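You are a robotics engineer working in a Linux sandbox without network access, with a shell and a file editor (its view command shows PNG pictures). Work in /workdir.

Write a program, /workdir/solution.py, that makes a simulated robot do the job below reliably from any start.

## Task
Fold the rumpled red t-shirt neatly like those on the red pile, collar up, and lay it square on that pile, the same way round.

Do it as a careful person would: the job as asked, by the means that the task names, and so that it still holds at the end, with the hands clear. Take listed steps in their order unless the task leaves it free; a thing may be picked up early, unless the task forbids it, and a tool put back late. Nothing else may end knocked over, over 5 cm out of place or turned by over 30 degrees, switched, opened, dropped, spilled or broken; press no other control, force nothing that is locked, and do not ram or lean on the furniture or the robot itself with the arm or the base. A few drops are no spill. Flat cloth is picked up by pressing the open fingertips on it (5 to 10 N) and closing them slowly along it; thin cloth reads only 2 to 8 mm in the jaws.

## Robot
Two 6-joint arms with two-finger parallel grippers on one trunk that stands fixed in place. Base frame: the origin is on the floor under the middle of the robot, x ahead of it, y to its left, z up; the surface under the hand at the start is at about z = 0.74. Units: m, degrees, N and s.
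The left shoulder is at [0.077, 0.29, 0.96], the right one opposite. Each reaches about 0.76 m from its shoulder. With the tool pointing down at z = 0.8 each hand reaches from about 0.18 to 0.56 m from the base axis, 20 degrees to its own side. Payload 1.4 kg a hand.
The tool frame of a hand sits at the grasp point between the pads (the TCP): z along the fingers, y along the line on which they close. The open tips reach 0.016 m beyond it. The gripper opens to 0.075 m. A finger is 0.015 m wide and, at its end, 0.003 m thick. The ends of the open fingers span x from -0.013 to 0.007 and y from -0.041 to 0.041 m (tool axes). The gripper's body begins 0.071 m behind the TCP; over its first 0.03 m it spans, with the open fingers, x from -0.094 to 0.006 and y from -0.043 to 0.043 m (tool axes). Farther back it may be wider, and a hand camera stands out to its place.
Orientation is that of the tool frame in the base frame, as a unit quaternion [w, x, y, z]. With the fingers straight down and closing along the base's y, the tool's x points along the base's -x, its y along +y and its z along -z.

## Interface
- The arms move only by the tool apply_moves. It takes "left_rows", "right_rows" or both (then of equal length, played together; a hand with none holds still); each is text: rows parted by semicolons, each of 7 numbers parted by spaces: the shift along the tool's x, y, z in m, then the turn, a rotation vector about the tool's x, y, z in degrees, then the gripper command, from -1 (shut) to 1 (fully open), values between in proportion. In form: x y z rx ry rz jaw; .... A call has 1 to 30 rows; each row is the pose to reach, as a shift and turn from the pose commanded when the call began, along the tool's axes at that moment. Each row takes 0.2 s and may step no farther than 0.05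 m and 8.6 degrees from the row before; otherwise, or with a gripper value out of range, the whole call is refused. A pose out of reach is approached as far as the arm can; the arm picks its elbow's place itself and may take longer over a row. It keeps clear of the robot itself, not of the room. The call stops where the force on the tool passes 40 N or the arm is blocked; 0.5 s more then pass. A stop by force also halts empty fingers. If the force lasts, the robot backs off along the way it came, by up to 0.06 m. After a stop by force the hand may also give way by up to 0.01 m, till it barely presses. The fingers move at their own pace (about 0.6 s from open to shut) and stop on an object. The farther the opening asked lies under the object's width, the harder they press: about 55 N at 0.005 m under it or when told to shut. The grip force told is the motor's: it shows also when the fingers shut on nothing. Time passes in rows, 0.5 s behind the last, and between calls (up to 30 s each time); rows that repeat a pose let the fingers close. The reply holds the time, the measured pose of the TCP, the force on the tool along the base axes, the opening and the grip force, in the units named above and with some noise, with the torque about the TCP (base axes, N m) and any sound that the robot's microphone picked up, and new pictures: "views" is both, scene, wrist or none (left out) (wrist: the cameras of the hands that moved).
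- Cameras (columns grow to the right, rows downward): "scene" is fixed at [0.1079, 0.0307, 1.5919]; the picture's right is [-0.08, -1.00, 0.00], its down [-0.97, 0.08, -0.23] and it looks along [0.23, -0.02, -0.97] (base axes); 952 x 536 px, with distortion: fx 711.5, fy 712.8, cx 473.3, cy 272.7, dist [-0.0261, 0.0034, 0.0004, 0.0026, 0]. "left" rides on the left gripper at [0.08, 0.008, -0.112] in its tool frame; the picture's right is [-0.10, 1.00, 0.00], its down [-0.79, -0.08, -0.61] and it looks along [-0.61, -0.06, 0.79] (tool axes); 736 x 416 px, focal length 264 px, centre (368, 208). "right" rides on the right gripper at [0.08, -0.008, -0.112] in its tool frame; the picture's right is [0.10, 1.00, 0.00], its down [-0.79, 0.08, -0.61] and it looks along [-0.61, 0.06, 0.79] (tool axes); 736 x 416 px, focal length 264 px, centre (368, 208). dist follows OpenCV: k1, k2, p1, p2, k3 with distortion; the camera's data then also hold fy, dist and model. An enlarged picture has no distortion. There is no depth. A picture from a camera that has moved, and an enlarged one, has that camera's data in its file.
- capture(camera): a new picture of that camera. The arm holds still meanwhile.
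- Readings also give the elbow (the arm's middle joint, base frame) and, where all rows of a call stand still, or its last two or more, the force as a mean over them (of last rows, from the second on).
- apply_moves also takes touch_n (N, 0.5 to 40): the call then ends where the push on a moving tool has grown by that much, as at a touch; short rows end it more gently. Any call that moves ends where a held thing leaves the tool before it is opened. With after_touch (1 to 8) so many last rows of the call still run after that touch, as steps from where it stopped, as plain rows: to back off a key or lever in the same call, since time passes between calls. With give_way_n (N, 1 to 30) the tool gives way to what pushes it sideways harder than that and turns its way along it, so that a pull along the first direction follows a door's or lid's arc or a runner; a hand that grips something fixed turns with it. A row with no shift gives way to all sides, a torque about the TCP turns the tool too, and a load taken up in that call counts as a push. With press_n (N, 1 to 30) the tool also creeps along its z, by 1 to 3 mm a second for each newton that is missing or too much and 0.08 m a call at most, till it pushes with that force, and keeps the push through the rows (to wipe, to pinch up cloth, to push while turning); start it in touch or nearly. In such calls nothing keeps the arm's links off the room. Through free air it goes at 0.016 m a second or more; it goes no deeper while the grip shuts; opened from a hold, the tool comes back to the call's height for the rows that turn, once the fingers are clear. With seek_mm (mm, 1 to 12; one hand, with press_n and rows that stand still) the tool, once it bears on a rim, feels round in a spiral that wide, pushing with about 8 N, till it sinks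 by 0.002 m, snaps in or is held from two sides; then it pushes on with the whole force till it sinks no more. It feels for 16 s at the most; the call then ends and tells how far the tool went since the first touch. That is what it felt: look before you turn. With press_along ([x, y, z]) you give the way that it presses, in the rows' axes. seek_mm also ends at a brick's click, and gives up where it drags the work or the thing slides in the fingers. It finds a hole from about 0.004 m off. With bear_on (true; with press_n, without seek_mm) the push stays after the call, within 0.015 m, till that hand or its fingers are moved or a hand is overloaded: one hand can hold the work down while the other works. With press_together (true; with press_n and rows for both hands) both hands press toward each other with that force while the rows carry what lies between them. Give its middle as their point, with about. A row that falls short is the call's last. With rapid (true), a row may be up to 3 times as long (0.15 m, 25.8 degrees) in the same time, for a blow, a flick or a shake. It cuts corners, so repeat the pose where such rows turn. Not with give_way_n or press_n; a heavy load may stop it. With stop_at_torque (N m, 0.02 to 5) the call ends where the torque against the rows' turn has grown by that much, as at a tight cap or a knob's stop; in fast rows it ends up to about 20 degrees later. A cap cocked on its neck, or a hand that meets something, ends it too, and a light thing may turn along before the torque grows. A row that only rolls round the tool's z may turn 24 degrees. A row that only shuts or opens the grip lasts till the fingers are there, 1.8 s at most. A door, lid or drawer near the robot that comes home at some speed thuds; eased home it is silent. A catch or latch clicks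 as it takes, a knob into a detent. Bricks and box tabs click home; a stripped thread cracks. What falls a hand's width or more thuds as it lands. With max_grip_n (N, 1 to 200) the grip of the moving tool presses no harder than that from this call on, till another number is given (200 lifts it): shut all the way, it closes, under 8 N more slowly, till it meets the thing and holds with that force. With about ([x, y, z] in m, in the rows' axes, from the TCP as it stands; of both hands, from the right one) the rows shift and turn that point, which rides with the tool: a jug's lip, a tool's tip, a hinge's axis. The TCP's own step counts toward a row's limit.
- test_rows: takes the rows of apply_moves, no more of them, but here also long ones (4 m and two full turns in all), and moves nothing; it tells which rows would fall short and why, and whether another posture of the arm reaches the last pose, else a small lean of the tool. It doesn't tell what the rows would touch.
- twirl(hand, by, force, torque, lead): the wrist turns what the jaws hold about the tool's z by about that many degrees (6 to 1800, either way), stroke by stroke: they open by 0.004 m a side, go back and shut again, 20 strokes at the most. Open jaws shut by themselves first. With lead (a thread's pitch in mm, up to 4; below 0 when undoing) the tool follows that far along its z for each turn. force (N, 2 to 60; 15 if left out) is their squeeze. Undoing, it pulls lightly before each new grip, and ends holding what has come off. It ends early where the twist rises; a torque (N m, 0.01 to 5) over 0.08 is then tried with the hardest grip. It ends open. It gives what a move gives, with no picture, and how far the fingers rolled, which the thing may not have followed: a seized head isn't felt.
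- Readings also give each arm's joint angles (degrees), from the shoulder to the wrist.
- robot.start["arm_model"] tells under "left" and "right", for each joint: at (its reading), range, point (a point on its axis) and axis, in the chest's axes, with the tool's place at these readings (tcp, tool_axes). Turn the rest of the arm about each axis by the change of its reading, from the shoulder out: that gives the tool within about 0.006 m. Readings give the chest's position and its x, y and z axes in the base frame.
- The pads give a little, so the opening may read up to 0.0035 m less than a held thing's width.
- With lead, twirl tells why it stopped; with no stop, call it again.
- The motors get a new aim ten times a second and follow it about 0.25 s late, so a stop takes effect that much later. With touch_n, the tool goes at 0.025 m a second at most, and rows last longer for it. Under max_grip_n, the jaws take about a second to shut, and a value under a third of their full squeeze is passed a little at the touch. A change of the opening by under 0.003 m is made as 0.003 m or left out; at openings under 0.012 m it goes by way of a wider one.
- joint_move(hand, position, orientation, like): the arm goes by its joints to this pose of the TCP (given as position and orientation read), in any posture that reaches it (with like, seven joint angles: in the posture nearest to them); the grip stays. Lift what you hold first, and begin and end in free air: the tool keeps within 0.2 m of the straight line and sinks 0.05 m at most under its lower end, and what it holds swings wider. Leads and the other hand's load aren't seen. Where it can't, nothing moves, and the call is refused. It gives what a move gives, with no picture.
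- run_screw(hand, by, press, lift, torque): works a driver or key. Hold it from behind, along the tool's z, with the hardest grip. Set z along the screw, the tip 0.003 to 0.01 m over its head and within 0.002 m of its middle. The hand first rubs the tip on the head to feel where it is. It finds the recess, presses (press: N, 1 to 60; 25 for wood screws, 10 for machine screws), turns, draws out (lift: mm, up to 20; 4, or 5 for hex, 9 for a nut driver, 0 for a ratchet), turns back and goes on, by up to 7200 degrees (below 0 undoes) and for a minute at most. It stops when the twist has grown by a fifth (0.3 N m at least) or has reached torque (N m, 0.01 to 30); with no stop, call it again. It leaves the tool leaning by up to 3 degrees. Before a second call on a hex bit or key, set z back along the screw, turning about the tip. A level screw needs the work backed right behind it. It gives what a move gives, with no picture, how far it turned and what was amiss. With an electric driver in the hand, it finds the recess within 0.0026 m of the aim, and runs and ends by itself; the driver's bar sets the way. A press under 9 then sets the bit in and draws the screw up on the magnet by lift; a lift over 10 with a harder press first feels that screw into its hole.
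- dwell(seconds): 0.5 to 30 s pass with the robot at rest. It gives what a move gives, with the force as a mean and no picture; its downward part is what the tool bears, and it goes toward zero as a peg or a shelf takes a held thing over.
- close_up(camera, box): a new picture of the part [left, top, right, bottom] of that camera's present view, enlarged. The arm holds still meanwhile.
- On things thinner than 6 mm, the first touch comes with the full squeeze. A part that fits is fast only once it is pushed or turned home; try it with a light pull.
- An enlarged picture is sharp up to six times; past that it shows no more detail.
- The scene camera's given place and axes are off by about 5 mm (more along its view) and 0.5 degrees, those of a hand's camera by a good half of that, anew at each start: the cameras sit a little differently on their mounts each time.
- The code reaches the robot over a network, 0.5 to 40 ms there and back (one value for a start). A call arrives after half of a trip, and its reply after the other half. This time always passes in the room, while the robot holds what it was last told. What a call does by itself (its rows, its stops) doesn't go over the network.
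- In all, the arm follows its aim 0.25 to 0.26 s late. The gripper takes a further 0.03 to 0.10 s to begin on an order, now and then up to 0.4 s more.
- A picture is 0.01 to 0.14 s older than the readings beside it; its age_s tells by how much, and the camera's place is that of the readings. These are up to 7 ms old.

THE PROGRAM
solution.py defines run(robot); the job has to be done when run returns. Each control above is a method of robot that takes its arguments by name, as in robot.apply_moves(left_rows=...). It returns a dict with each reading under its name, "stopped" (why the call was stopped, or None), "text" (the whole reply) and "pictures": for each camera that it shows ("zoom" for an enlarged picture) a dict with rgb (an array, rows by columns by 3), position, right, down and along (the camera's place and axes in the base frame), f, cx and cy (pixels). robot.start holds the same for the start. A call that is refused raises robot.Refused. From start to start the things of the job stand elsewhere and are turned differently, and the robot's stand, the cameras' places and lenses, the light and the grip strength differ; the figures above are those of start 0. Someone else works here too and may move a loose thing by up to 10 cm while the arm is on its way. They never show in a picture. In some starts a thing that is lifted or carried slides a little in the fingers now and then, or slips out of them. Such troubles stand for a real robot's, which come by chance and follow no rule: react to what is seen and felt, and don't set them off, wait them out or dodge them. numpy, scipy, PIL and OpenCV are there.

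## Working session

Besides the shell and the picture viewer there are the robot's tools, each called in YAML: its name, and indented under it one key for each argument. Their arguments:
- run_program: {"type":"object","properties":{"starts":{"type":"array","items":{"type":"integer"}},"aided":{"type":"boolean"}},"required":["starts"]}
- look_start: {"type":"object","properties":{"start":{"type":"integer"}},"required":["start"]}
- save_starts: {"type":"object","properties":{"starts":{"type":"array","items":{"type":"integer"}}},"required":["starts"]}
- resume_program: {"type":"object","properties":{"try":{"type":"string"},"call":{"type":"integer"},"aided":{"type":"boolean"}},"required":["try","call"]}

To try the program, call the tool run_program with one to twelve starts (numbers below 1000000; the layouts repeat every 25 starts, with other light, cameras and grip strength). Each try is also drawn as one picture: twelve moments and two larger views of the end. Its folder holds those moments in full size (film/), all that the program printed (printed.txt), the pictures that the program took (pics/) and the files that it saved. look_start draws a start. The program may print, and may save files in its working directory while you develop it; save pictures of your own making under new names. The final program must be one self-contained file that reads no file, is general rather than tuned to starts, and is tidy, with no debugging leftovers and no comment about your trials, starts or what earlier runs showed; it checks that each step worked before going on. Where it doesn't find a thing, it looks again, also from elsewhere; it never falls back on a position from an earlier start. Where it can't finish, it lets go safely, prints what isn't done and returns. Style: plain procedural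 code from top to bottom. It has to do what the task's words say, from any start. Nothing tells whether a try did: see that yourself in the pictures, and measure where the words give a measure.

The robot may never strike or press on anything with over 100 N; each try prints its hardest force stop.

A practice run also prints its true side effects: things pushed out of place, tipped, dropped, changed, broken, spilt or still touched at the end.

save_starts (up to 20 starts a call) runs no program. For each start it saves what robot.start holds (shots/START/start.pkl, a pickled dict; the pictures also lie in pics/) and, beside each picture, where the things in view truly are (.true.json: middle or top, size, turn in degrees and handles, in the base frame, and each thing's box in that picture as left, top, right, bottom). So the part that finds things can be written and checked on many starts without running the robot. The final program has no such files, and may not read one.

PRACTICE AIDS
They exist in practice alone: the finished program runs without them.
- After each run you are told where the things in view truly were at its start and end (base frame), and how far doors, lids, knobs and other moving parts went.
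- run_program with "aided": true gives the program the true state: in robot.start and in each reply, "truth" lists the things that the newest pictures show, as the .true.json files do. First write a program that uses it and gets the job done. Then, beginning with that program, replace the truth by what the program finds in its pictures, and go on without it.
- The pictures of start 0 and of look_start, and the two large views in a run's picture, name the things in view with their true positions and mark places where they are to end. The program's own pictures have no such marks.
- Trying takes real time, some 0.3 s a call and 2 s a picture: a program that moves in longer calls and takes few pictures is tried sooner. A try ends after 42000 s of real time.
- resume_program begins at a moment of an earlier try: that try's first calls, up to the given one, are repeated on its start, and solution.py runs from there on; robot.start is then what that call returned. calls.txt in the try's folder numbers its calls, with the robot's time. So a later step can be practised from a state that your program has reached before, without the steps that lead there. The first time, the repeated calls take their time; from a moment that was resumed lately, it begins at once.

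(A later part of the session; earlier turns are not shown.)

```bash
cd /workdir; cat src/g_steps.py
```

```text
# ---------------------------------------------------------------- opening the shirt

def follows(*steps):
    """Whether the last step taken was one of these."""
    return any(step in steps for step in state["steps"][-1:])


def cuff_of(shirt, sleeve):
    """Where to pinch a sleeve: a little within its outermost corner."""
    corner = sleeve[np.argmax(length(sleeve - shirt["points"].mean(0)))]
    return corner + 0.033 * unit(unit(sleeve.mean(0) - corner) + unit(shirt["points"].mean(0) - corner))


def rim_of(shirt, angle):
    """Where to pinch the shirt's outermost part in a direction."""
    corner = shirt["points"][np.argmax(shirt["points"] @ way(angle))]
    return corner + 0.021 * unit(shirt["points"][length(shirt["points"] - corner) < 0.05].mean(0) - corner)


def open_heap(shirt):
    """Draws aside the cloth that covers a peeping cuff, takes that cuff as well, and spreads the shirt by the two."""
    if area(shirt["mask"]) > 0.05 or not shirt["pale"] or len(shirt["pale"][0]) > 900 or len(state["steps"]) > 1:
        return False
    park()
    peeping = shirt["pale"][0].mean(0)
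    outward = heading(peeping - shirt["points"].mean(0))
    cover = rim_of(shirt, outward + 42)
    ends = cover + 0.19 * way(outward + np.arange(100, 161, 10))
    end = ends[np.argmin(reach_cost("right", ends, 0.1) + lack(ends[:, 0] - 0.25) + np.arange(len(ends)) * 0.15)]
    dbg("OPEN HEAP", outward, cover, end, inside(state["table"], TABLE_SIZE, end))  # dbg
    if inside(state["table"], TABLE_SIZE, end) < -0.02:
        return False
    if grasp(shirt, {"right": cover}, grip_stance({"right": cover}, outward + 67, 0.03, ())[0]):
        yaw = state["right"][3]
        move(raised(present(["right"]), 0.058), stance({"right": pose_at(end, 0.103, yaw - 40)})[0])
        chart = chart_beside_pile(take_picture("scene"))
        found = patches((chart >= PALE) & (length(GRID - peeping) < 0.25), 0.008)
        shirt = describe(chart, found[0]) if found else None
        keep("look", chart=chart, mask=found[0] if found else None)  # dbg
        if holds("right") and shirt and shirt["pale"]:
            cuff = cuff_of(shirt, shirt["pale"][0])
            if grasp(shirt, {"left": cuff}, grip_stance({"left": cuff}, outward + 12, 0.03, ())[0]):
                hang_and_lay(BY_CORNERS, plan(present(), BY_CORNERS, 1, [((0, 0.18), (0.3, -0.01), 55)])[0], 1)
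    let_go()
    return True


def spread_by_cuffs(shirt):
    """Hangs the shirt by its cuffs, or by a shoulder whose sleeve is hidden, and lays it down with its front up."""
    frame = shirt["frame"]
    if frame is None:
        return False
    sleeves = [[part for part in shirt["pale"] if 400 < len(part) < 4000
                and length(into(frame, part.mean(0)) - [0.07, 0.17 * side]) < 0.1] for side in (1, -1)]
    if not all(sleeves) and shirt["neck"] is None or not any(sleeves) and not follows(lay_on_pile, double_back):
        return False
    cuffs = [cuff_of(shirt, parts[0]) if parts else rim_of(shirt, frame[2] + turn) for parts, turn in zip(sleeves, (55, -55))]
    points, cost = assign([cuffs])
    dbg("CUFFS", points, cost, list(map(len, sleeves)))  # dbg
    if cost > 45 or length(cuffs[0] - cuffs[1]) < 0.115:
        return False
    side, lay = -1 if points["left"] is cuffs[0] else 1, BY_CUFFS if all(sleeves) else BY_RIM
    for hand, point in points.items():
        point -= max(length(point + state["offset"] - BASE[hand][:2]) - 0.645, 0) * way(bearing(hand, point))
    start = frame_between(points)
    end = plan(points, lay, side, [((0.27, 0.14), (0.27, -0.14), 0)])[0]
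    return relay(shirt, points, start[2] - 0.4 * np.clip(start[2], -60, 60), 0.035 if any(sleeves) else 0.018, lay, side, end)


def smooth_by_hem(shirt):
    """Hangs the shirt by the corners of its hem, which lays it down flat."""
    if shirt["frame"] is None:
        return False
    frame, places = straightened(shirt, np.arange(-0.17, -0.02, 0.02))
    widths = np.ptp(sections_in_view(shirt, frame, np.arange(-0.18, -0.05, 0.02))[1], axis=1)
    if widths.min() < 0.255 or widths.max() > 0.35:
        return False
    corners = []
    for side in (1, -1):
        at = section(places, 1, side * 0.12)[0] + 0.021
        corners.append(out_of(frame, [at, side * (max(side * section(places, 0, at)) - 0.014)]))
    points, cost = assign([corners])
    dbg("HEM", points, cost)  # dbg
    if cost > 30 or length(corners[0] - corners[1]) < 0.21:
        return False
    side = trailing_side(points, shirt)
    lines = [((0.37, k * 0.08), (0, k * 0.085))[::side] + (0,) for k in (1, -1)]
    return relay(shirt, points, frame[2], 0.045, BY_HEM, side, plan(points, BY_HEM, side, lines)[0],
                 left=HEM_LAYERS, right=HEM_LAYERS)


def shake_out(shirt):
    """Hangs a shirt of no known shape by two places of its rim, and turns it over if it lies open with its back up.

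    What trails farthest after a lay is a corner. Hung by corner after corner, the shirt falls open.
    """
    rim = [rim_of(shirt, angle) for angle in range(0, 360, 15)]
    last, corner = state["shaken"] if follows(shake_out) else (None, None)
    back_up = area(shirt["mask"]) > 0.095 and sum(map(len, shirt["pale"])) > 0.8 * len(shirt["points"])
    choices = []
    for i, j in zip(*np.triu_indices(len(rim), 1)):
        points, cost = assign([(rim[i], rim[j])])
        cost -= 80 * min(length(rim[i] - rim[j]), 0.27)
        cost -= 60 * abs(into(frame_between(points), shirt["points"].mean(0))[0]) * (3 if back_up else 1)
        old, new = sorted(HANDS, key=lambda hand: 0 if last is None else into(last, points[hand])[0])
        if last is not None:
            cost += 30 * min(length(points[old] - corner), 0.15) * (not back_up) - 90 * into(last, points[new])[0]
        choices.append((cost, points, new))
    for _, points, new in sorted(choices, key=lambda choice: choice[0])[:40:8]:
        dbg("SHAKE", points, new, back_up, area(shirt["mask"]))  # dbg
        start, side = frame_between(points), trailing_side(points, shirt) * (-1 if back_up else 1)
        end = plan(points, BY_RIM, side, [((0, k * 0.17), (0.3, 0))[::k] + (k * 60,) for k in (1, -1)])[0]
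        state["shaken"] = end + [0, 0, 90 - 90 * side], out_of(end, [0, SIDE[new] * 0.17])
        if relay(shirt, points, start[2], 0.03, BY_RIM, side, end):
            return True
    return False


def draw_near(shirt):
    """Drags the shirt with one hand to where both hands can reach it."""
    places = GRID[::10, ::10].reshape(-1, 2)
    cost = sum(reach_cost(hand, places - [0.08, 0]) + (length(places - BASE[hand][:2]) / 0.3) ** 2 for hand in HANDS)
    cost += lack(inside(state["table"], TABLE_SIZE, places) - 0.12) + lack(-inside(state["pile"], FOLDED_SIZE, places) - 0.14)
    end = places[cost.argmin()]
    choices = [(hand, rim_of(shirt, angle)) for hand in HANDS for angle in range(0, 360, 30)]
    for hand, point in sorted(choices, key=lambda c: reach_cost(*c, 0, bearing(*c)) + 30 * length(c[1] - end)):
        goals = grip_stance({hand: point}, bearing(hand, point), 0.04, ())[0]
        if goals is None:
            continue
        dbg("DRAW", hand, point, end)  # dbg
        if grasp(shirt, {hand: point}, goals):
            yaw = state[hand][3] + bearing(hand, end) - bearing(hand, point)
            move(*stances({hand: pose_at(at, height, yaw)} for at, height in ((point, 0.07), ((point + end) / 2, 0.15), (end, 0.04))))
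        let_go()
        return True
    return False


# ---------------------------------------------------------------- folding it

def fold_line(places, neck, side):
    """Where to pinch shoulder and hem on one side of the shirt, if that side lies open all along."""
    rims = np.array([max(side * section(places, 0, at)) - side * neck[1] for at in (0.13, -0.03, -0.09, -0.15, -0.195)])
    shoulder, hem = neck[1] + side * (SIDE_FOLD + np.array([0, rims[-1] - HALF_BODY + 0.002]))
    line = np.array([(section(places, 1, shoulder)[1] - 0.019, shoulder), (section(places, 1, hem)[0] + 0.022, hem)])
    dbg("line?", side, rims, line.ravel())  # dbg
    straight = np.ptp(rims[1:]) < 0.022 and abs(rims[1:].mean() - HALF_BODY) < 0.025
    return line if straight and rims[0] > 0.12 and line[0, 0] - line[1, 0] > 0.34 else None


def fold_sides(shirt):
    """Hangs a shirt that lies at its full length from one fold line and lays it to and fro, which turns both sides under."""
    if shirt["neck"] is None:
        return False
    frame, places = straightened(shirt, np.arange(-0.19, -0.02, 0.02))
    neck = into(frame, shirt["neck"])
    dbg("flat?", neck, np.array([np.ptp(section(places, 0, at)) for at in (-0.2, -0.14, -0.08, -0.03)]))  # dbg
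    if neck[0] < 0.14 or abs(neck[1]) > 0.05 or any(abs(into(frame, part.mean(0))[1]) < 0.06 for part in shirt["pale"] if len(part) > 600):
        return False
    lines = [line for line in (fold_line(places, neck, side) for side in (1, -1)) if line is not None]
    if len(lines) < 2 and not follows(smooth_by_hem):
        return False
    choices = []
    for line in lines:
        for upper, lower in (HANDS, HANDS[::-1]):
            points = dict(zip((upper, lower), out_of(frame, line)))
            cost = pair_cost(points["left"], points["right"], 0, frame[2])
            if cost > 35:
                continue
            side = trailing_side(points, shirt)
            grips = [((0.03, 0), (0.13, 0))[::side * SIDE[upper]] + (0,)]
            end, trouble = plan(points, TO_AND_FRO, side, grips, upper)
            choices.append((cost + trouble, points, side, end, {lower: TWO_LAYERS}))
            dbg("SIDES", frame, points, cost, trouble)  # dbg
    choices.sort(key=lambda choice: choice[0])
    return any(relay(shirt, points, frame[2], 0.038, TO_AND_FRO, side, end, **needs) for _, points, side, end, needs in choices)


def as_strip(shirt):
    """The frame in the middle of the last fold, and the width there, if the shirt lies as a strip with its neck in the middle."""
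    if shirt["neck"] is None:
        return None
    frame, places = straightened(shirt, np.arange(-0.2, 0.13, 0.02))
    widths = np.ptp(sections_in_view(shirt, frame, np.arange(-0.21, 0.1, 0.03))[1], axis=1)
    ends, neck = section(places, 1, 0), into(frame, shirt["neck"])
    dbg("strip?", frame, shirt["frame"], "widths", widths, "ends", ends, "neck", neck, [len(p) for p in shirt["pale"]])  # dbg
    if np.abs(widths - STRIP_WIDTH).max() > 0.035 or abs(neck[1]) > 0.022 or ends[0] > -0.225:
        return None
    across = section(places, 0, LAST_FOLD)
    return np.r_[out_of(frame, [LAST_FOLD, across.mean()]), frame[2]], np.ptp(across)


# ---------------------------------------------------------------- laying it on the pile

def slide_pile(goal):
    """Pushes the pile sideways to the goal, with both fingertips against its lowest shirt."""
    pile = np.r_[state["pile"][:2], goal[2]]
    shift = into(pile, goal[:2])[1]
    if abs(shift) < 0.025:
        return True
    side = np.sign(shift)
    edge = -side * (FOLDED_SIZE[1] / 2 + 0.006) - 0.007
    push = pile[2] + 90 * side
    poses = [{"right": np.r_[out_of(pile, [0.008, edge + at]) + state["offset"], TABLE + height, wrap(push + 180), (28 if side < 0 else 8) * way(push), 0.075]}
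             for at, height in ((-0.035 * side, 0.09), (-0.03 * side, 0.015), (shift, 0.015), (shift - 0.04 * side, 0.03))]
    dbg("SLIDE", pile, shift)  # dbg
    travel(poses[0])
    del state["pile"]
    move(poses[1], dict(poses[2], step=0.015), poses[2])
    went = into(pile, measured("right")[:2] - state["offset"])[1] - edge
    state["pile"] = np.r_[out_of(pile, [0, side * max(side * went, 0)]), pile[2]]
    park(poses[3:])
    follow_pile(take_picture("scene"))
    dbg("slid", state["pile"], into(goal, state["pile"][:2]))  # dbg
    return abs(into(goal, state["pile"][:2])[1]) < 0.04


def within_reach(frame, height, span):
    """The frame, drawn back by up to 0.04 m till both hands reach."""
    for back in np.arange(0, 0.041, 0.004):
        wishes = side_by_side(ahead_of(frame, -back), height, span, dict.fromkeys(HANDS, (0, 0, 0)))
        if all(length(wishes[hand][:3] - BASE[hand]) < 0.776 for hand in HANDS):
            break
    return ahead_of(frame, -back)


def over_pile(target, span):
    """The (frame, height, span)s of the lay onto the pile, whose frame as the hands reckon is the target."""
    pile = target - np.r_[state["offset"], 0]
    return [(within_reach(ahead_of(pile, ahead), height, span), height, span) for ahead, height in ONTO_PILE]


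def front_marks(chart, frame):
    """How far ahead the neck lies in a frame about the chest, and how far aside the neck and the tip of the sails."""
    necks = patches((chart == PALE) & (length(GRID - out_of(frame, [0.08, 0])) < 0.075), 0.0003)
    if not necks or (chart[grown(necks[0], 2)] == UNSEEN).any():
        return None
    neck = into(frame, GRID[necks[0]]).mean(0)
    white = into(frame, GRID[(chart == OTHER) & (length(GRID - out_of(frame, neck - [0.078, 0])) < 0.045)])
    tip = white[white[:, 0] > white[:, 0].max() - 0.015].mean(0) if len(white) > 10 else neck
    return np.array([neck[0], (neck[1] + tip[1]) / 2])


def across_strip(fold, width):
    """The places and poses for pinching the strip on its last fold, so that the jaws catch the turned-under sides too.

    These sides hang straight when they are held near their middles, so the hands go as far in as there is room for
    them. They keep farther apart if the strip has to be turned far, since their fingers then twist the cloth.
    """
    choices = []
    for inset in np.arange(0.03, 0.054 - 0.00013 * abs(wrap(fold[2] - state["pile"][2])), 0.005):
        span = width - 2 * inset
        points = {hand: out_of(fold, [0, SIDE[hand] * span / 2]) for hand in HANDS}
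        goals, cost = grip_stance(points, fold[2] + 90, 0.075, over_pile(berth(), span)[::4], 6, (30, 10))
        choices.append((cost + 1000 * (goals is None) - 2000 * inset, points, goals))
    dbg("insets", [round(c[0]) for c in choices])  # dbg
    return min(choices, key=lambda choice: choice[0])[1:]


def carrying(path, tilts):
    """The legs of a move through (frame, height, span)s on which the hands keep their tilts toward the cloth."""
    return stances((side_by_side(*stage, tilts) for stage in path), 6)


def carry_to_pile(shirt, points, goals, target):
    """Lifts the strip across its middle, so that it hangs doubled, and lays it on the pile, collar first."""
    dbg("ONTO PILE", frame_between(points), target)  # dbg
    wanted = [0.071, into(frame_between(points), (shirt["neck"] + shirt["frame"][:2]) / 2)[1] - 0.003]
    if not grasp(shirt, points, goals, left=THREE_LAYERS, right=THREE_LAYERS):
        return False
    start, _, tilts = hold()
    span = length(between(*map(measured, HANDS))[:2]) + 0.001 + 0.00012 * abs(target[2] - start[2])
    tilts = {hand: tilt + [0, 20, 0] for hand, tilt in tilts.items()}
    lift = [(start, 0.03, span), (start, 0.25, span), ((start + ahead_of(target, ONTO_PILE[0][0])) / 2, 0.28, span)]
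    legs = carrying(lift + over_pile(target, span), tilts)
    if not (move(*legs[1:4]) and all(map(holds, HANDS))):
        if any(map(holds, HANDS)):
            move(*legs[2::-1])
        return False
    legs = legs[3:]
    for tries_left in (2, 1, 0):
        move(*legs)
        marks = front_marks(chart_of(take_picture("scene"), PILE_HEIGHT + 0.022), state["pile"])
        keep("laid", scene=state["last"], pile=state["pile"])  # dbg
        dbg("marks", marks, "wanted", wanted)  # dbg
        if marks is None or np.abs(marks - wanted).max() < 0.012 or not tries_left or not all(map(holds, HANDS)):
            break
        move(*legs[::-1])
        target = np.r_[out_of(target, np.clip(0.8 * (wanted - marks), -0.03, 0.03)), target[2]]
        legs = carrying(over_pile(target, span), tilts)
    return True


def outline_on_pile(picture, frame, height):
    """What a picture shows around the pile, and the mask of the cloth there."""
    chart = chart_of(picture, height)
    found = patches((chart >= PALE) & (inside(frame, FOLDED_SIZE, GRID) > -0.06), 0.01)
    return chart, found[0] if found else inside(frame, FOLDED_SIZE, GRID) > -0.1


def judge(before, after):
    """Compares pictures of the pile without and with the shirt, taken from the same place.

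    Gives the worst miss of size, place, shape or smoothness as a share of what is allowed, and where the fold lies on the pile.
    """
    boat = find_print(*outline_on_pile(before, state["pile"], PILE_HEIGHT))[0]
    frame = state["pile"] if boat is None else ahead_of(boat, HULL_TO_MIDDLE)
    bare = into(frame, GRID[outline_on_pile(before, frame, PILE_HEIGHT - 0.008)[1]])
    bare = bare[np.abs(bare[:, 1]) < min(bare[:, 1].max() + 0.01, 0.001 - bare[:, 1].min())]
    middle, scale = (bare.min(0) + bare.max(0)) / 2, np.clip(FOLDED_SIZE / np.ptp(bare, axis=0), 0.9, 1.1)
    chart, mask = outline_on_pile(after, frame, PILE_HEIGHT + 0.016)
    grid = (into(frame, GRID) - middle) * scale
    places, hull = grid[mask], grid[mask & (chart == BLUE)]
    low, high = np.transpose([np.percentile(places[:, 0], [0.5, 99.5]), np.percentile(places[:, 1], [0.1, 99.9])])
    fold = np.array([low[0], section(places, 0, low[0] + 0.04).mean()])
    light = from_above(after, cv2.blur(after["rgb"][..., 1], (3, 3)), PILE_HEIGHT + 0.016)
    neckline = grid[(light > 1.4 * value_at(light, GRID - 0.007 * way(frame[2])) + 5) & (length(grid - [0.09, 0]) < 0.055)]
    chest = shrunk(mask & (chart >= PALE), 4) & (np.abs(grid) < [0.04, 0.06]).all(-1)
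    if len(neckline) < 20 or len(hull) < 60 or not chest.any():
        return np.inf, fold
    neck = np.median(neckline[neckline[:, 0] < np.percentile(neckline[:, 0], 2) + 0.012], 0)
    sides = np.median([section(places, 0, at) for at in np.arange(-0.08, 0.08, 0.01)], 0)
    sticks_out = max(sides[0] - low[1], high[1] - sides[1])
    misses = np.abs(np.r_[high - low - FOLDED_SIZE, low + FOLDED_SIZE / 2, high - FOLDED_SIZE / 2,
                          neck - (low + high) / 2 - [0.073, 0], 0.9 * (np.median(hull, 0) + [0.075, 0])])
    shade = cv2.blur(np.log(from_above(after, cv2.blur(after["rgb"][..., 0], (5, 5)), PILE_HEIGHT + 0.016) + 10.0), (3, 3))
    crease = np.percentile(length(np.dstack(np.gradient(shade)))[chest], 97)
    dbg("JUDGE crease", round(crease * 1000), "size", (high - low) * 1000, "low", low * 1000, "high", high * 1000, "out", round(sticks_out * 1000), "neck", neck * 1000, "hull", np.median(hull, 0) * 1000, "miss", round(misses.max() * 1000), scale * 100)  # dbg
    return max(misses.max() / MOST_MISS, sticks_out / MOST_STICKING_OUT, crease / MOST_CREASE), fold


def lay_on_pile(shirt):
    """Brings the pile within reach and a shirt that lies as a strip onto it, and notes how neatly it lies there."""
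    strip = as_strip(shirt)
    if V("strip") and state["steps"].count(fold_sides) < 2: return False  # dbg
    points, goals = across_strip(*strip) if strip and abs(wrap(strip[0][2] - state["pile"][2])) < 75 else (None, None)
    if goals is None:
        return False
    state["extra"] = {"strip zoom": zoom(shirt["points"]), "fold": strip[0]}  # dbg
    slide_pile(berth())
    post = {"right": overlook("right", state["pile"], FOLDED_SIZE + 0.06)}
    travel(post)
    before = take_picture("right")
    target = np.r_[(feel_for_pile() + state["pile"][:2] + state["offset"] / 2) / 2, state["pile"][2] - 1]
    state["covered"] = carry_to_pile(shirt, points, goals, target)
    let_go()
    if state["covered"]:
        state["extra"]["zoom"] = zoom(out_of(state["pile"], [(a, b) for a in (-0.14, 0.14) for b in (-0.13, 0.13)]))  # dbg
        travel(post)
        state["miss"], fold = judge(before, take_picture("right"))
        keep("final", before=before, after=state["last"], **state.pop("extra"))  # dbg
        state["fold"] = np.r_[out_of(target, np.clip(fold, [-0.12, -0.03], [-0.1, 0.03])), target[2]]
    return True


# ---------------------------------------------------------------- starting over

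def lay_by_fold(fold, floor):
    """Takes the shirt across its last fold and lays it doubled on the table, where both hands reach its shoulders."""
    points = {hand: out_of(fold, [0, SIDE[hand] * 0.055]) for hand in HANDS}
    end = plan(points, BY_FOLD, 1, [((0.2, 0.06), (0.2, -0.06), 90)])[0]
    goals = grip_stance(points, fold[2] + 90, 0.05, [(end, 0.02, 0.11)], inward=(30, 10), floor=floor)[0]
    if goals is None:
        return False
    taken = travel(stance(raised(goals, 0.06))[0]) and gather(goals, out_of(fold, [0.2, 0]), dict.fromkeys(HANDS, TWO_LAYERS))
    if taken:
        hang_and_lay(BY_FOLD, end, 1)
    let_go()
    return taken


def double_back(shirt):
    """Brings the shoulders of a strip that has gone wrong within reach."""
    if shirt["frame"] is None or not follows(fold_sides, lay_on_pile) or abs(shirt["frame"][2]) > 100:
        return False
    dbg("DOUBLE BACK", shirt["frame"])  # dbg
    return lay_by_fold(ahead_of(shirt["frame"], LAST_FOLD), 0)


def take_off_pile():
    """Lays the folded shirt on the table again."""
    dbg("TAKE OFF", state["fold"])  # dbg
    state["covered"] = not lay_by_fold(ahead_of(state["fold"] - np.r_[state["offset"], 0], 0.028), PILE_HEIGHT)
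    return not state["covered"]


# ---------------------------------------------------------------- the whole job

def fold_and_stack():
    """Takes the most advanced step that the shirt is ready for, till it lies neatly on the pile. Gives what is left undone, or None."""
    for rounds_left in range(MOST_ROUNDS, 0, -1):
        shirt = look() or look()
        if time.time() - T0 > 6300: return "time"  # dbg
        if shirt is None:
            return "the shirt was not found on the table"
        steps = [step for step in (lay_on_pile, fold_sides, smooth_by_hem, spread_by_cuffs, double_back, open_heap)
                 if state["steps"][-3:].count(step) < 2]
        taken = next((step for step in steps + [shake_out, draw_near] if step(shirt)), None)
        if state["misfits"] != 1 or taken is None:
            state["steps"].append(taken)
        if state["steps"][-2:] == [None, None]:
            return "the shirt lies out of the hands' reach"
        if not state["covered"]:
            continue
        if V("redo") and state["steps"].count(lay_on_pile) == 1: state["miss"] = 9  # dbg
        if V("once"): return "once"  # dbg
        if state["miss"] <= min(0.8 + 0.05 * state["steps"].count(lay_on_pile), 1):
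            return None
        if time.time() - T0 > 5000: return "time"  # dbg
        if rounds_left < 10 or not (take_off_pile() or take_off_pile()):
            return "the shirt is on the pile, but does not lie neatly" if state["miss"] > 1 else None
    return "the shirt is not folded and lies on the table"


def run(robot):
    state.clear()
    state.update({"robot": robot, "reply": robot.start, "offset": np.zeros(2), "bias": {hand: np.zeros(3) for hand in HANDS},
                  "doubt": 0.015, "misfits": 0, "mounts": {}, "first red": {}, "covered": False, "steps": []})
    for hand in HANDS:
        state[hand] = measured(hand)
        picture, axes = robot.start["pictures"][hand], tool_axes(state[hand])[0]
        state["mounts"][hand] = (picture["position"] - state[hand][:3]) @ axes, camera_axes(picture) @ axes, picture["f"]
    if not survey():
        print("Not done: the pile of folded shirts was not found.")
        return
    home = state["pile"]
    slides = length(berth() - home) > 0
    undone = fold_and_stack()
    if slides and not (slide_pile(home) or slide_pile(home)):
        print("Not done: the pile is not back in its place.")
    park()
    print(f"Not done: {undone}." if undone else "Done: the shirt lies folded on the pile.")
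def zoom(points):  # dbg
    c, r, _ = project(state["scene"], np.c_[points, np.full(len(points), 0.77)])  # dbg
    box = [int(max(c.min() - 10, 0)), int(max(r.min() - 10, 0)), int(min(c.max() + 10, 951)), int(min(r.max() + 10, 535))]  # dbg
    if box[2] - box[0] > 60 and box[3] - box[1] > 60: return dict(state["robot"].close_up(camera="scene", box=box)["pictures"]["zoom"])  # dbg
```

```bash
cd /workdir; python3 dev/sf.py '057_*' '058_*' '050_*'; python3 dev/st.py '058_*' 6; cat dev/sf.py; cat dev/st.py
```

```text
4109 r n1 skew -30  lean -22 z  7 ez  5 w 2.8 end z 22 [-15.   0.   1.] hd 15 span 382 [176 182 176 173 170 178]
4114 r n1 skew -29  lean -29 z 22 ez 20 w 3.0 end z 33 [-15.   1.   1.] hd 15 span 374 [154 165 163 161 159 156]
4119 r n2 skew -43F lean -30 z 17 ez 15 w 3.4 end z 32 [152.  -9.  11.] hd 13 span 377 [196 195 180 180 175 166]
4122 r n2 skew -30  lean -32 z 11 ez  9 w 3.2 end z 29 [-14.   1.   1.] hd 15 span 387 [190 195 181 180 175 163]
4134 r n1 skew -30  lean -17 z  6 ez  4 w 3.6 end z 21 [-17.   0.   0.] hd 15 span 380 [171 170 171 170 165 171]
4134 l n1 skew   0F lean -31 z -2 ez  4 w 3.2 end z 11 [120.   0.  -1.] hd -59 span 381 [161 172 173 178 183 190]
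4147 r n2 skew -30  lean -33 z 11 ez  9 w 3.5 end z 30 [-15.   0.   1.] hd 15 span 387 [213 217 193 192 186 168]
4147 l n2 skew -15F lean -40 z 10 ez  8 w 4.3 end z 28 [108.   1.  -0.] hd -61 span 390 [164 186 184 172 177 178]
5014 r n2 skew -45F lean -29 z 24 ez 10 w 3.0 end z 30 [150. -39.  21.] hd 15 span 369 [165 197 182 165 160 157]
5014 l n2 skew  17  lean   0 z 219 ez -1 w 0.0 end z 308 [-57.  40.  40.] hd -146 span 471 [203 203 191 174 170 171]
5014 l n2 skew  24  lean   0 z 219 ez -1 w 0.0 end z 307 [-57.  40.  40.] hd -146 span 479 [180 172 163 164 161 158]
5019 r n3 skew -45F lean -29 z 19 ez  5 w 2.5 end z 32 [151. -30.  20.] hd 14 span 376 [191 184 172 166 166 163]
5019 r n1 skew -44  lean -22 z 15 ez  5 w 3.5 end z 31 [-29. -30.  20.] hd 14 span 387 [187 188 180 183 179 163]
5019 r n1 skew -45F lean -25 z 17 ez  6 w 3.0 end z 32 [152. -30.  21.] hd 13 span 373 [180 177 171 168 166 160]
5022 r n3 skew -30  lean -31 z 15 ez  4 w 3.3 end z 34 [-10. -30.  20.] hd 15 span 382 [180 197 210 203 189 177]
5022 r n2 skew -30  lean -32 z 11 ez  5 w 3.3 end z 25 [-15. -30.  11.] hd 15 span 387 [190 200 204 199 180 171]
5022 r n1 skew -46  lean -14 z  5 ez  5 w 3.3 end z 20 [-32.  -9.  11.] hd 16 span 377 [197 199 195 189 181 172]
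5047 r n2 skew -30  lean -32 z 11 ez  5 w 3.2 end z 32 [-14. -30.  11.] hd 15 span 380 [182 189 201 198 188 167]
5047 r n2 skew -31  lean -28 z 10 ez  5 w 3.5 end z 27 [-12. -30.  11.] hd 15 span 388 [188 190 187 181 176 159]
5201 r n1 skew -15  lean  -9 z  3 ez  4 w 3.2 end z 19 [  6. -10.   1.] hd 21 span 369 [162 160 160 160 160 159]
5201 l n1 skew   0  lean  -5 z  3 ez  3 w 3.2 end z 15 [-6. -9. -0.] hd -6 span 384 [151 154 157 157 155 141]
5209 r n1 skew -30  lean -18 z  6 ez  5 w 3.5 end z 20 [-15. -20.  10.] hd 15 span 386 [185 179 174 173 169 154]
5209 r n1 skew -44  lean -21 z  8 ez  6 w 4.2 end z 24 [-29. -19.  21.] hd 15 span 378 [198 205 195 186 182 169]
5209 r n1 skew -30  lean -26 z  7 ez  5 w 3.2 end z 23 [-13. -29.  11.] hd 15 span 380 [176 175 169 165 162 163]
3009 l n1 skew  -0  lean -16 z  6 ez  4 w 3.1 end z 22 [-63.   1.  -1.] hd -59 span 392 [178 181 178 176 171 160]
3014 l n1 skew   0  lean -16 z  6 ez  4 w 3.2 end z 20 [-64.   1.  -1.] hd -60 span 388 [175 176 172 168 163 151]
3014 l n1 skew   0  lean -21 z  8 ez  6 w 3.0 end z 24 [-64.   1.  -1.] hd -60 span 387 [170 174 175 175 170 164]
3014 l n1 skew  -1  lean -16 z  6 ez  4 w 3.4 end z 21 [-63.   1.  -1.] hd -59 span 380 [163 165 166 164 161 153]
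3019 r n2 skew   0  lean  26 z 12 ez 10 w 3.0 end z 29 [29.  0. 10.] hd 30 span 389 [186 196 191 185 171 153]
3020 r n1 skew  -0  lean -11 z  4 ez  4 w 3.1 end z 20 [13.  0.  1.] hd 13 span 392 [165 167 169 169 163 155]
3022 l n2 skew  16  lean   0 z 220 ez -0 w 0.0 end z 291 [-45.  10.  40.] hd -74 span 474 [161 162 162 159 154 138]
3711 r n1 skew  -0  lean  -5 z  4 ez  4 w 3.5 end z 19 [13.  1.  1.] hd 15 span 374 [172 173 171 168 163 159]
3711 r n1 skew   1  lean  -5 z  4 ez  4 w 3.1 end z 18 [15.  1.  1.] hd 15 span 379 [162 162 162 161 160 161]
"sf.py globs: per side fold: the hem hand's pinch and end pose, and the strip's widths"
import re,glob,sys,numpy as np
np.set_printoptions(precision=0,suppress=True,linewidth=200)
rx=re.compile(r"\|([lr]) \[([^\]]*)\] \[([^\]]*)\] e=\[([^\]]*)\] F=\[([^\]]*)\] w=([\d.]+)")
f=lambda s:np.array([float(x) for x in s.replace(',',' ').split()])
wrap=lambda a,p=180:(a+p/2)%p-p/2
for p in sum([sorted(glob.glob(f'/workdir/runs/{g}/log.txt')) for g in sys.argv[1:]],[]):
    on=False
    for l in open(p):
        m=re.search(r"\] (SIDES|HEM|CUFFS|OPEN|SHAKE|DRAW|ONTO|TAKE|DOUBLE|strip\?)",l)
        if m and m.group(1)=='SIDES': on=True; fr=f(re.search(r'SIDES \[([^\]]*)\]',l).group(1)); P={'l':[],'r':[]}; continue
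        if m and on:
            on=False
            w=f(re.search(r'widths \[([^\]]*)\]',l).group(1))*1000 if m.group(1)=='strip?' else None
            if w is None or w[-4]>230 or not P['l']: continue
            out=[]
            for h in 'lr':
                R=P[h]; pin=[(a,b) for a,b in zip(R,R[1:]) if a[4]>0.016 and b[4]<0.012]
                if not pin: break
                q,b=pin[-1]; d=np.array([np.cos(np.radians(fr[2])),np.sin(np.radians(fr[2]))]); end=[r for r in R if r[4]<0.012][-1]
                out.append(((q[0][:2]-fr[:2])@d,h,f"{h} n{len(pin)} skew {wrap(q[1][0]-fr[2]):3.0f}{'F' if abs(q[1][0]-fr[2])>90 else ' '} lean {q[1][1:]@d:3.0f} z {(q[0][2]-.74)*1e3:2.0f} ez {q[2][2]:2.0f} w {b[4]*1e3:.1f} end z {(end[0][2]-.74)*1e3:2.0f} {end[1]}",end[0]))
            if len(out)==2:
                out.sort(key=lambda o:o[0]); a=out[1][3]-out[0][3]; hd=np.degrees(np.arctan2(a[1],a[0]))
                print(p.split('start')[1][:4],out[0][2],f'hd {hd:.0f} span {np.linalg.norm(a)*1e3:.0f}',w[[0,1,2,3,5,-2]].astype(int))
        if on:
            for h,pos,ang,e,F,w in rx.findall(l): P[h].append((f(pos),f(ang),f(e),f(F),float(w)))
"""st.py glob: per lay: strip zoom, held lays, end"""
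import sys,glob,pickle; sys.path.insert(0,'/workdir'); sys.path.insert(0,'/workdir/dev')
import numpy as np, cv2, solution as S, u
def top(p,fr,z,H=440,W=300,res=.001):
    g=np.stack(np.meshgrid((H/2-np.arange(H))*res,(W/2-np.arange(W))*res,indexing='ij'),-1)
    c,r,_=S.project(p,np.dstack([S.out_of(fr,g),np.full((H,W),S.TABLE+z)]))
    return cv2.remap(p['rgb'],c.astype(np.float32),r.astype(np.float32),cv2.INTER_CUBIC)[...,::-1].copy()
T=[]; n=int(sys.argv[2])
for d in sorted(sum([glob.glob(f'/workdir/runs/{g}') for g in sys.argv[1].split(',')],[])):
    name=d.split('start')[1]; row=[]
    for f in sorted(glob.glob(d+'/k*_laid.pkl')+glob.glob(d+'/k*_final.pkl')):
        k=pickle.load(open(f,'rb')); S.state.clear(); S.state.update(k['state']); pile=S.state['pile']
        if 'scene' in k: row.append(top(k['scene'],pile,0.058))
        else:
            s=top(k['strip zoom'],k['fold'],0.006) if k.get('strip zoom') else row[0]*0
            cv2.putText(s,name,(2,14),0,0.5,(255,0,0),1)
            T+=[s,row[0],row[-1],top(k['zoom'],pile,0.058) if k.get('zoom') else row[0]*0]; row=[]
u.tile(T,n,'/workdir/pics/a.png')
```

View /workdir/pics/a.png

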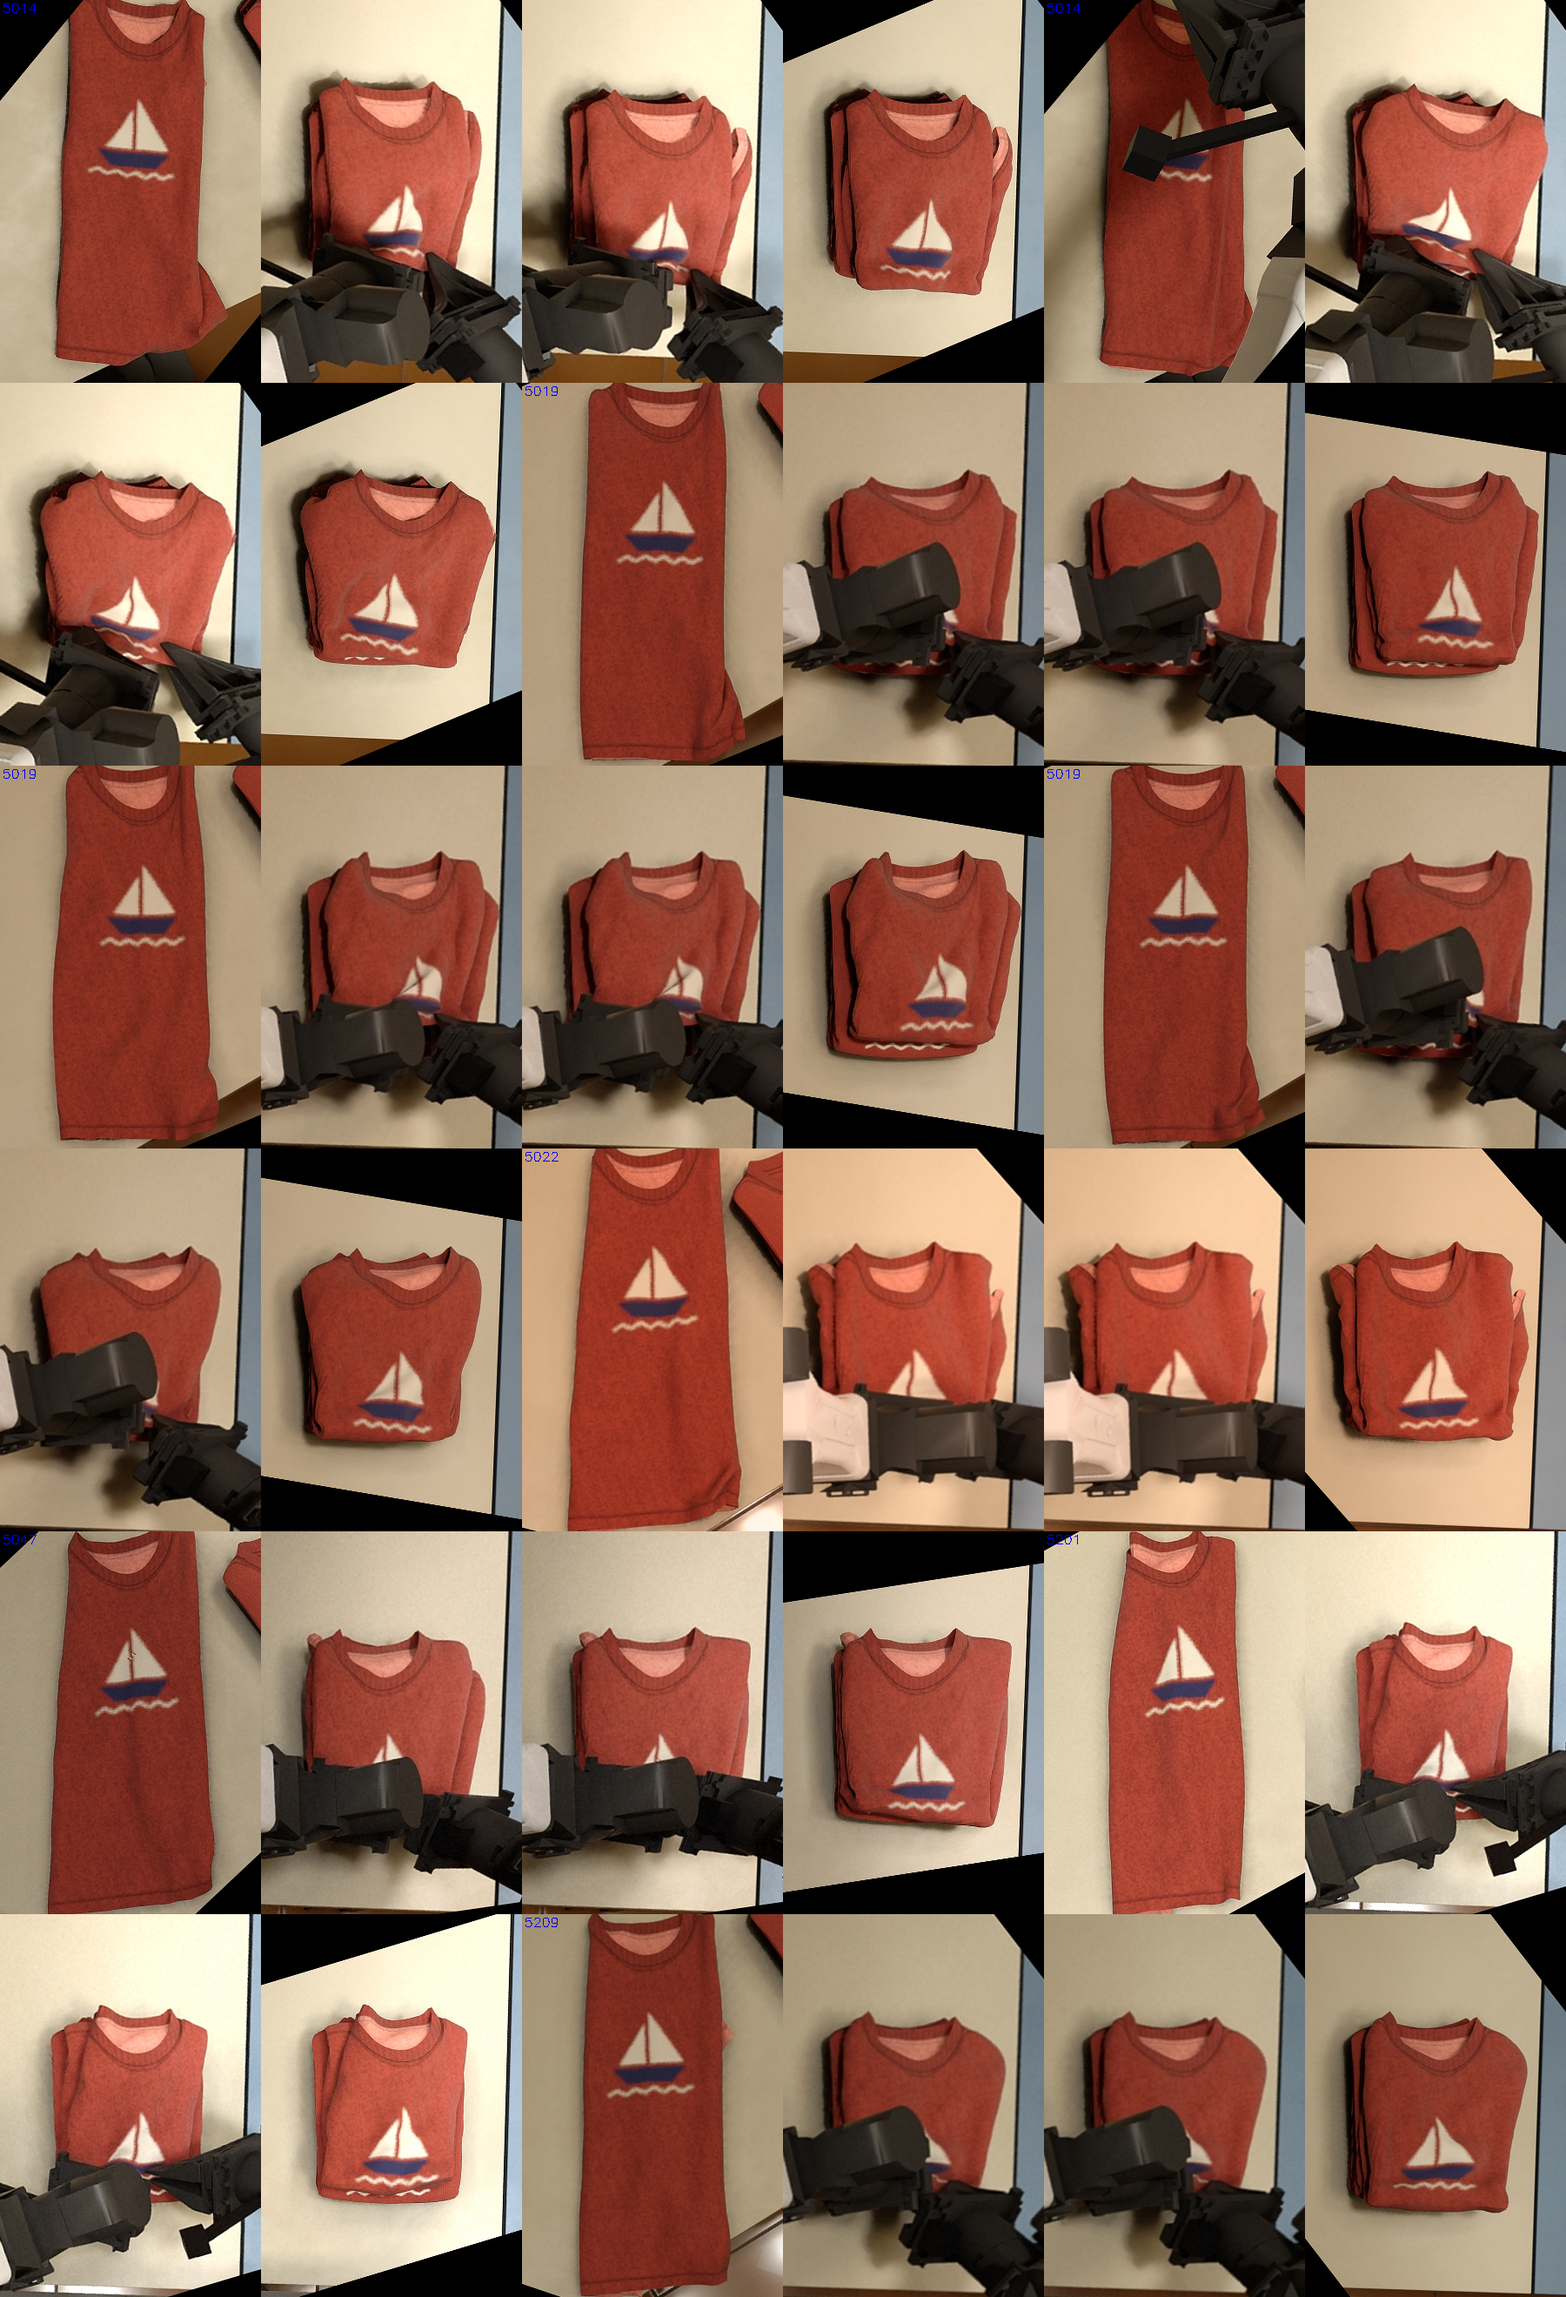

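```bash
cd /workdir; cat /tmp/x0.py; echo ------; cat dev/xx.sh; echo ------; cat dev/xv.py; echo -----; cat dev/dry.py; echo ----; cat dev/build.sh; cat dev/ed.py; nproc; free -g
```

```text
def where(name, frame):
    for cam in ("scene", "left", "right"):
        t = [t for t in state["robot"].capture(camera=cam).get("truth", []) if t["name"] == "red t-shirt"]
        if t: break
    else: return
    t = t[0]
    P = np.array(t["own_corners"] + [t[k] for k in t if k not in ("own_corners", "box", "size") and isinstance(t[k], list) and len(t[k]) == 3])
    if name == "before": dbg(t)
    dbg("WHERE", name, *[(np.r_[into(frame, p[:2]), p[2] - TABLE] * 1000).round().astype(int) for p in P])
def across_strip(fold, width):
    span = width - 2 * X["inset"]
    points = {hand: out_of(fold + [0, 0, X.get("skew", 0)], [0, SIDE[hand] * span / 2]) for hand in HANDS}
    goals, cost = grip_stance(points, fold[2] + 90, X.get("open", 0.075), over_pile(berth(), span)[::4], 6, X.get("inward", (30, 10)))
    return points, goals
def carry_to_pile(shirt, points, goals, target):
    dbg("ONTO PILE", frame_between(points), target, X)
    where("before", frame_between(points))
    if not grasp(shirt, points, goals, left=THREE_LAYERS, right=THREE_LAYERS):
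        return False
    start, _, twists = hold()
    span = length(between(*map(measured, HANDS))[:2]) + 0.001
    more = X.get("more", 0.00012) * abs(target[2] - start[2])
    dbg("span", span, more, state["bias"])
    leans = {hand: into(np.r_[0, 0, start[2]], state[hand][4:6]) + [X.get("fwd", 20), 0] for hand in HANDS}
    for h in HANDS:
        if h in X: leans[h] = np.array([X[h][0], -SIDE[h] * X[h][1]], float)
    lift = [(start, 0.03, span), (start, 0.25, span + more * X.get("early", 1)), ((start + ahead_of(target, ONTO_PILE[0][0])) / 2, 0.28, span + more)]
    legs = carrying(lift + over_pile(target, span + more), twists, leans)
    where("pinched", start)
    for i, part in enumerate((legs[1:2], legs[2:3], legs[3:4], legs[4:5], legs[5:6], legs[6:])):
        move(*part); where(str(i), hold()[0])
        if i in (0, 2, 5): snap(str(i))
    keep("laid", scene=take_picture("scene"), pile=state["pile"])
    return True
def run(robot):
    lay_on_pile(resume(robot, "050_start3014/k17_look.pkl"))
------
#!/bin/bash
(cat /tmp/x0.py; echo "X = dict($1)") > /tmp/x.py; /workdir/dev/x.sh; date
------
import sys,glob,pickle; sys.path.insert(0,'/workdir'); sys.path.insert(0,'/workdir/dev')
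import numpy as np, cv2, lv, solution as S, os
d=sorted(glob.glob('/workdir/runs/*'))[-1]
os.system(f"grep -A60 ONTO {d}/log.txt | grep -v register | /workdir/dev/f 200")
k=pickle.load(open(glob.glob(d+'/k*final.pkl')[-1],'rb')); S.state.update(k['state'])
im=cv2.imread(d+'/snaps.png'); z=cv2.resize(lv.box(lv.top(k['zoom'],S.state['pile'],0.058),d[-13:]),None,fx=1.65,fy=1.65)
side=np.zeros((max(im.shape[0],495),495,3),np.uint8); side[:495]=z; im=np.pad(im,((0,side.shape[0]-im.shape[0]),(0,0),(0,0)))
cv2.imwrite('/workdir/pics/a.png',cv2.resize(np.hstack([im,side]),None,fx=.75,fy=.75,interpolation=cv2.INTER_AREA))
-----
"dry.py run/k..: kinematics only: the step for that look, and after a side fold the carry"
import os,sys,pickle,glob,numpy as np; sys.path.insert(0,'/workdir'); import solution as S
from solution import *
V='-v' in sys.argv
S.dbg=lambda *a: print('  ',*a) if a[0] in ('plan','insets','HEM','CUFFS') or V and a[0]=='stance' else 0
S.keep=lambda *a,**k:0
def play(paths,rapid=False):
    c={h[0]:round(float(clearance(h,p).min()),3) for h,p in paths.items()}; L,R=(arm_shape(h,paths.get(h,state[h]))[1] for h in HANDS); g=(length(L[:,:,None]-R[:,None])-RADII-RADII[:,None]).min()
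    if V or min(c.values())<0.003 or g<0.005: print('    ',c,'gap',round(g,3),*[f"{h[0]} {p[-1][:3]} {p[-1][3:6].round()}" for h,p in paths.items()])
    if g<0.005:
        L,R=(arm_shape(h,paths.get(h,state[h]))[1] for h in HANDS); D=length(L[:,:,None]-R[:,None])-RADII-RADII[:,None]; i=np.unravel_index(D.argmin(),D.shape)
        print('       row',i[0],'of',len(D),'balls',int(i[1]),int(i[2]),*[f"{h[0]} {p[i[0]][:3]} {p[i[0]][3:6].round()}" for h,p in paths.items()],L[min(i[0],len(L)-1),i[1]],R[min(i[0],len(R)-1),i[2]])
    for h,p in paths.items(): state[h]=p[-1]
    return True
S.play=play; S.measured=lambda h: state[h]; S.holds=lambda h: state[h][6]==0; S.tauten=lambda most: most-0.015
def aim(chart,points,goals):
    hovers={h:pose_at(points[h],.06,g[3],g[6]) for h,g in goals.items()}
    a=points['left']-points['right']
    for h in HANDS: hovers[h][:2]+=SIDE[h]*max(.11-length(a)/2,0)*unit(a)
    return S.travel(stance(hovers)[0])
def gather(goals,m,n): S.move(raised(goals,.05)); S.move(goals); S.move(raised(goals,.025,0)); return True
S.aim=aim; S.gather=gather; S.take_picture=lambda c:0; S.chart_of=lambda *a:0; S.front_marks=lambda *a:None
hl=S.hang_and_lay
def hang(lay,end,side):
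    hl(lay,end,side); state['lay']=lay,end,side
S.hang_and_lay=hang
for pat in [a for a in sys.argv[1:] if a!='-v']:
  for f in sorted(glob.glob('/workdir/runs/'+pat+'_look.pkl')):
    k=pickle.load(open(f,'rb')); state.clear(); state.update(k['state']); state.update(steps=[smooth_by_hem],last=0); print(f[14:])
    state['bias']={h:np.zeros(3) for h in HANDS}
    chart,mask=k['chart'],k['mask']
    if 'TURN' in os.environ:
        dx,dy,da=eval(os.environ['TURN']); c=np.array([.255,.32]); src=into(np.r_[c+[dx,dy],da],GRID)+c; chart,mask=value_at(chart,src),value_at(mask,src)
    shirt=describe(chart,mask)
    if fold_sides(shirt):
        lay,end,side=state['lay']; c=out_of(end,[side*.0725,0]); h=min((end[2]+90,end[2]-90),key=lambda a:abs(wrap(a-state['pile'][2])))
        fold=np.r_[c,h]; print('   fold',fold,'overhang',-inside(state['table'],TABLE_SIZE,out_of(fold,[-.208,-.083])).round(3))
        points,goals=across_strip(fold,.166)
        if goals: print('   ',{h:g[3:6].round() for h,g in goals.items()}); carry_to_pile(dict(shirt,neck=c,frame=fold),points,goals,np.r_[berth()[:2]+state['offset'],state['pile'][2]]); let_go()
    else: smooth_by_hem(shirt)
----
#!/bin/bash
cd /workdir; cat src/?_*.py > solution.py
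def sub(f,*pairs):
    import glob
    f=glob.glob(f'/workdir/src/{f}_*.py')[0]; s=open(f).read()
    for a,b in zip(pairs[::2],pairs[1::2]):
        assert s.count(a)==1,(f,s.count(a),a); s=s.replace(a,b)
    open(f,'w').write(s)
def fn(name,text):
    "replace function"
    import glob,re
    for f in glob.glob('/workdir/src/?_*.py'):
        s=open(f).read(); m=re.search(rf'^def {name}\(.*?(?=\n+^\S|\n*\Z)',s,re.S|re.M)
        if m:
            open(f,'w').write(s[:m.start()]+text.strip('\n')+s[m.end():] if text else s[:m.start()]+s[m.end():].lstrip('\n')); return
    raise KeyError(name)
2
               total        used        free      shared  buff/cache   available
Mem:               3           0           3           0           0           3
Swap:              0           0           0
```

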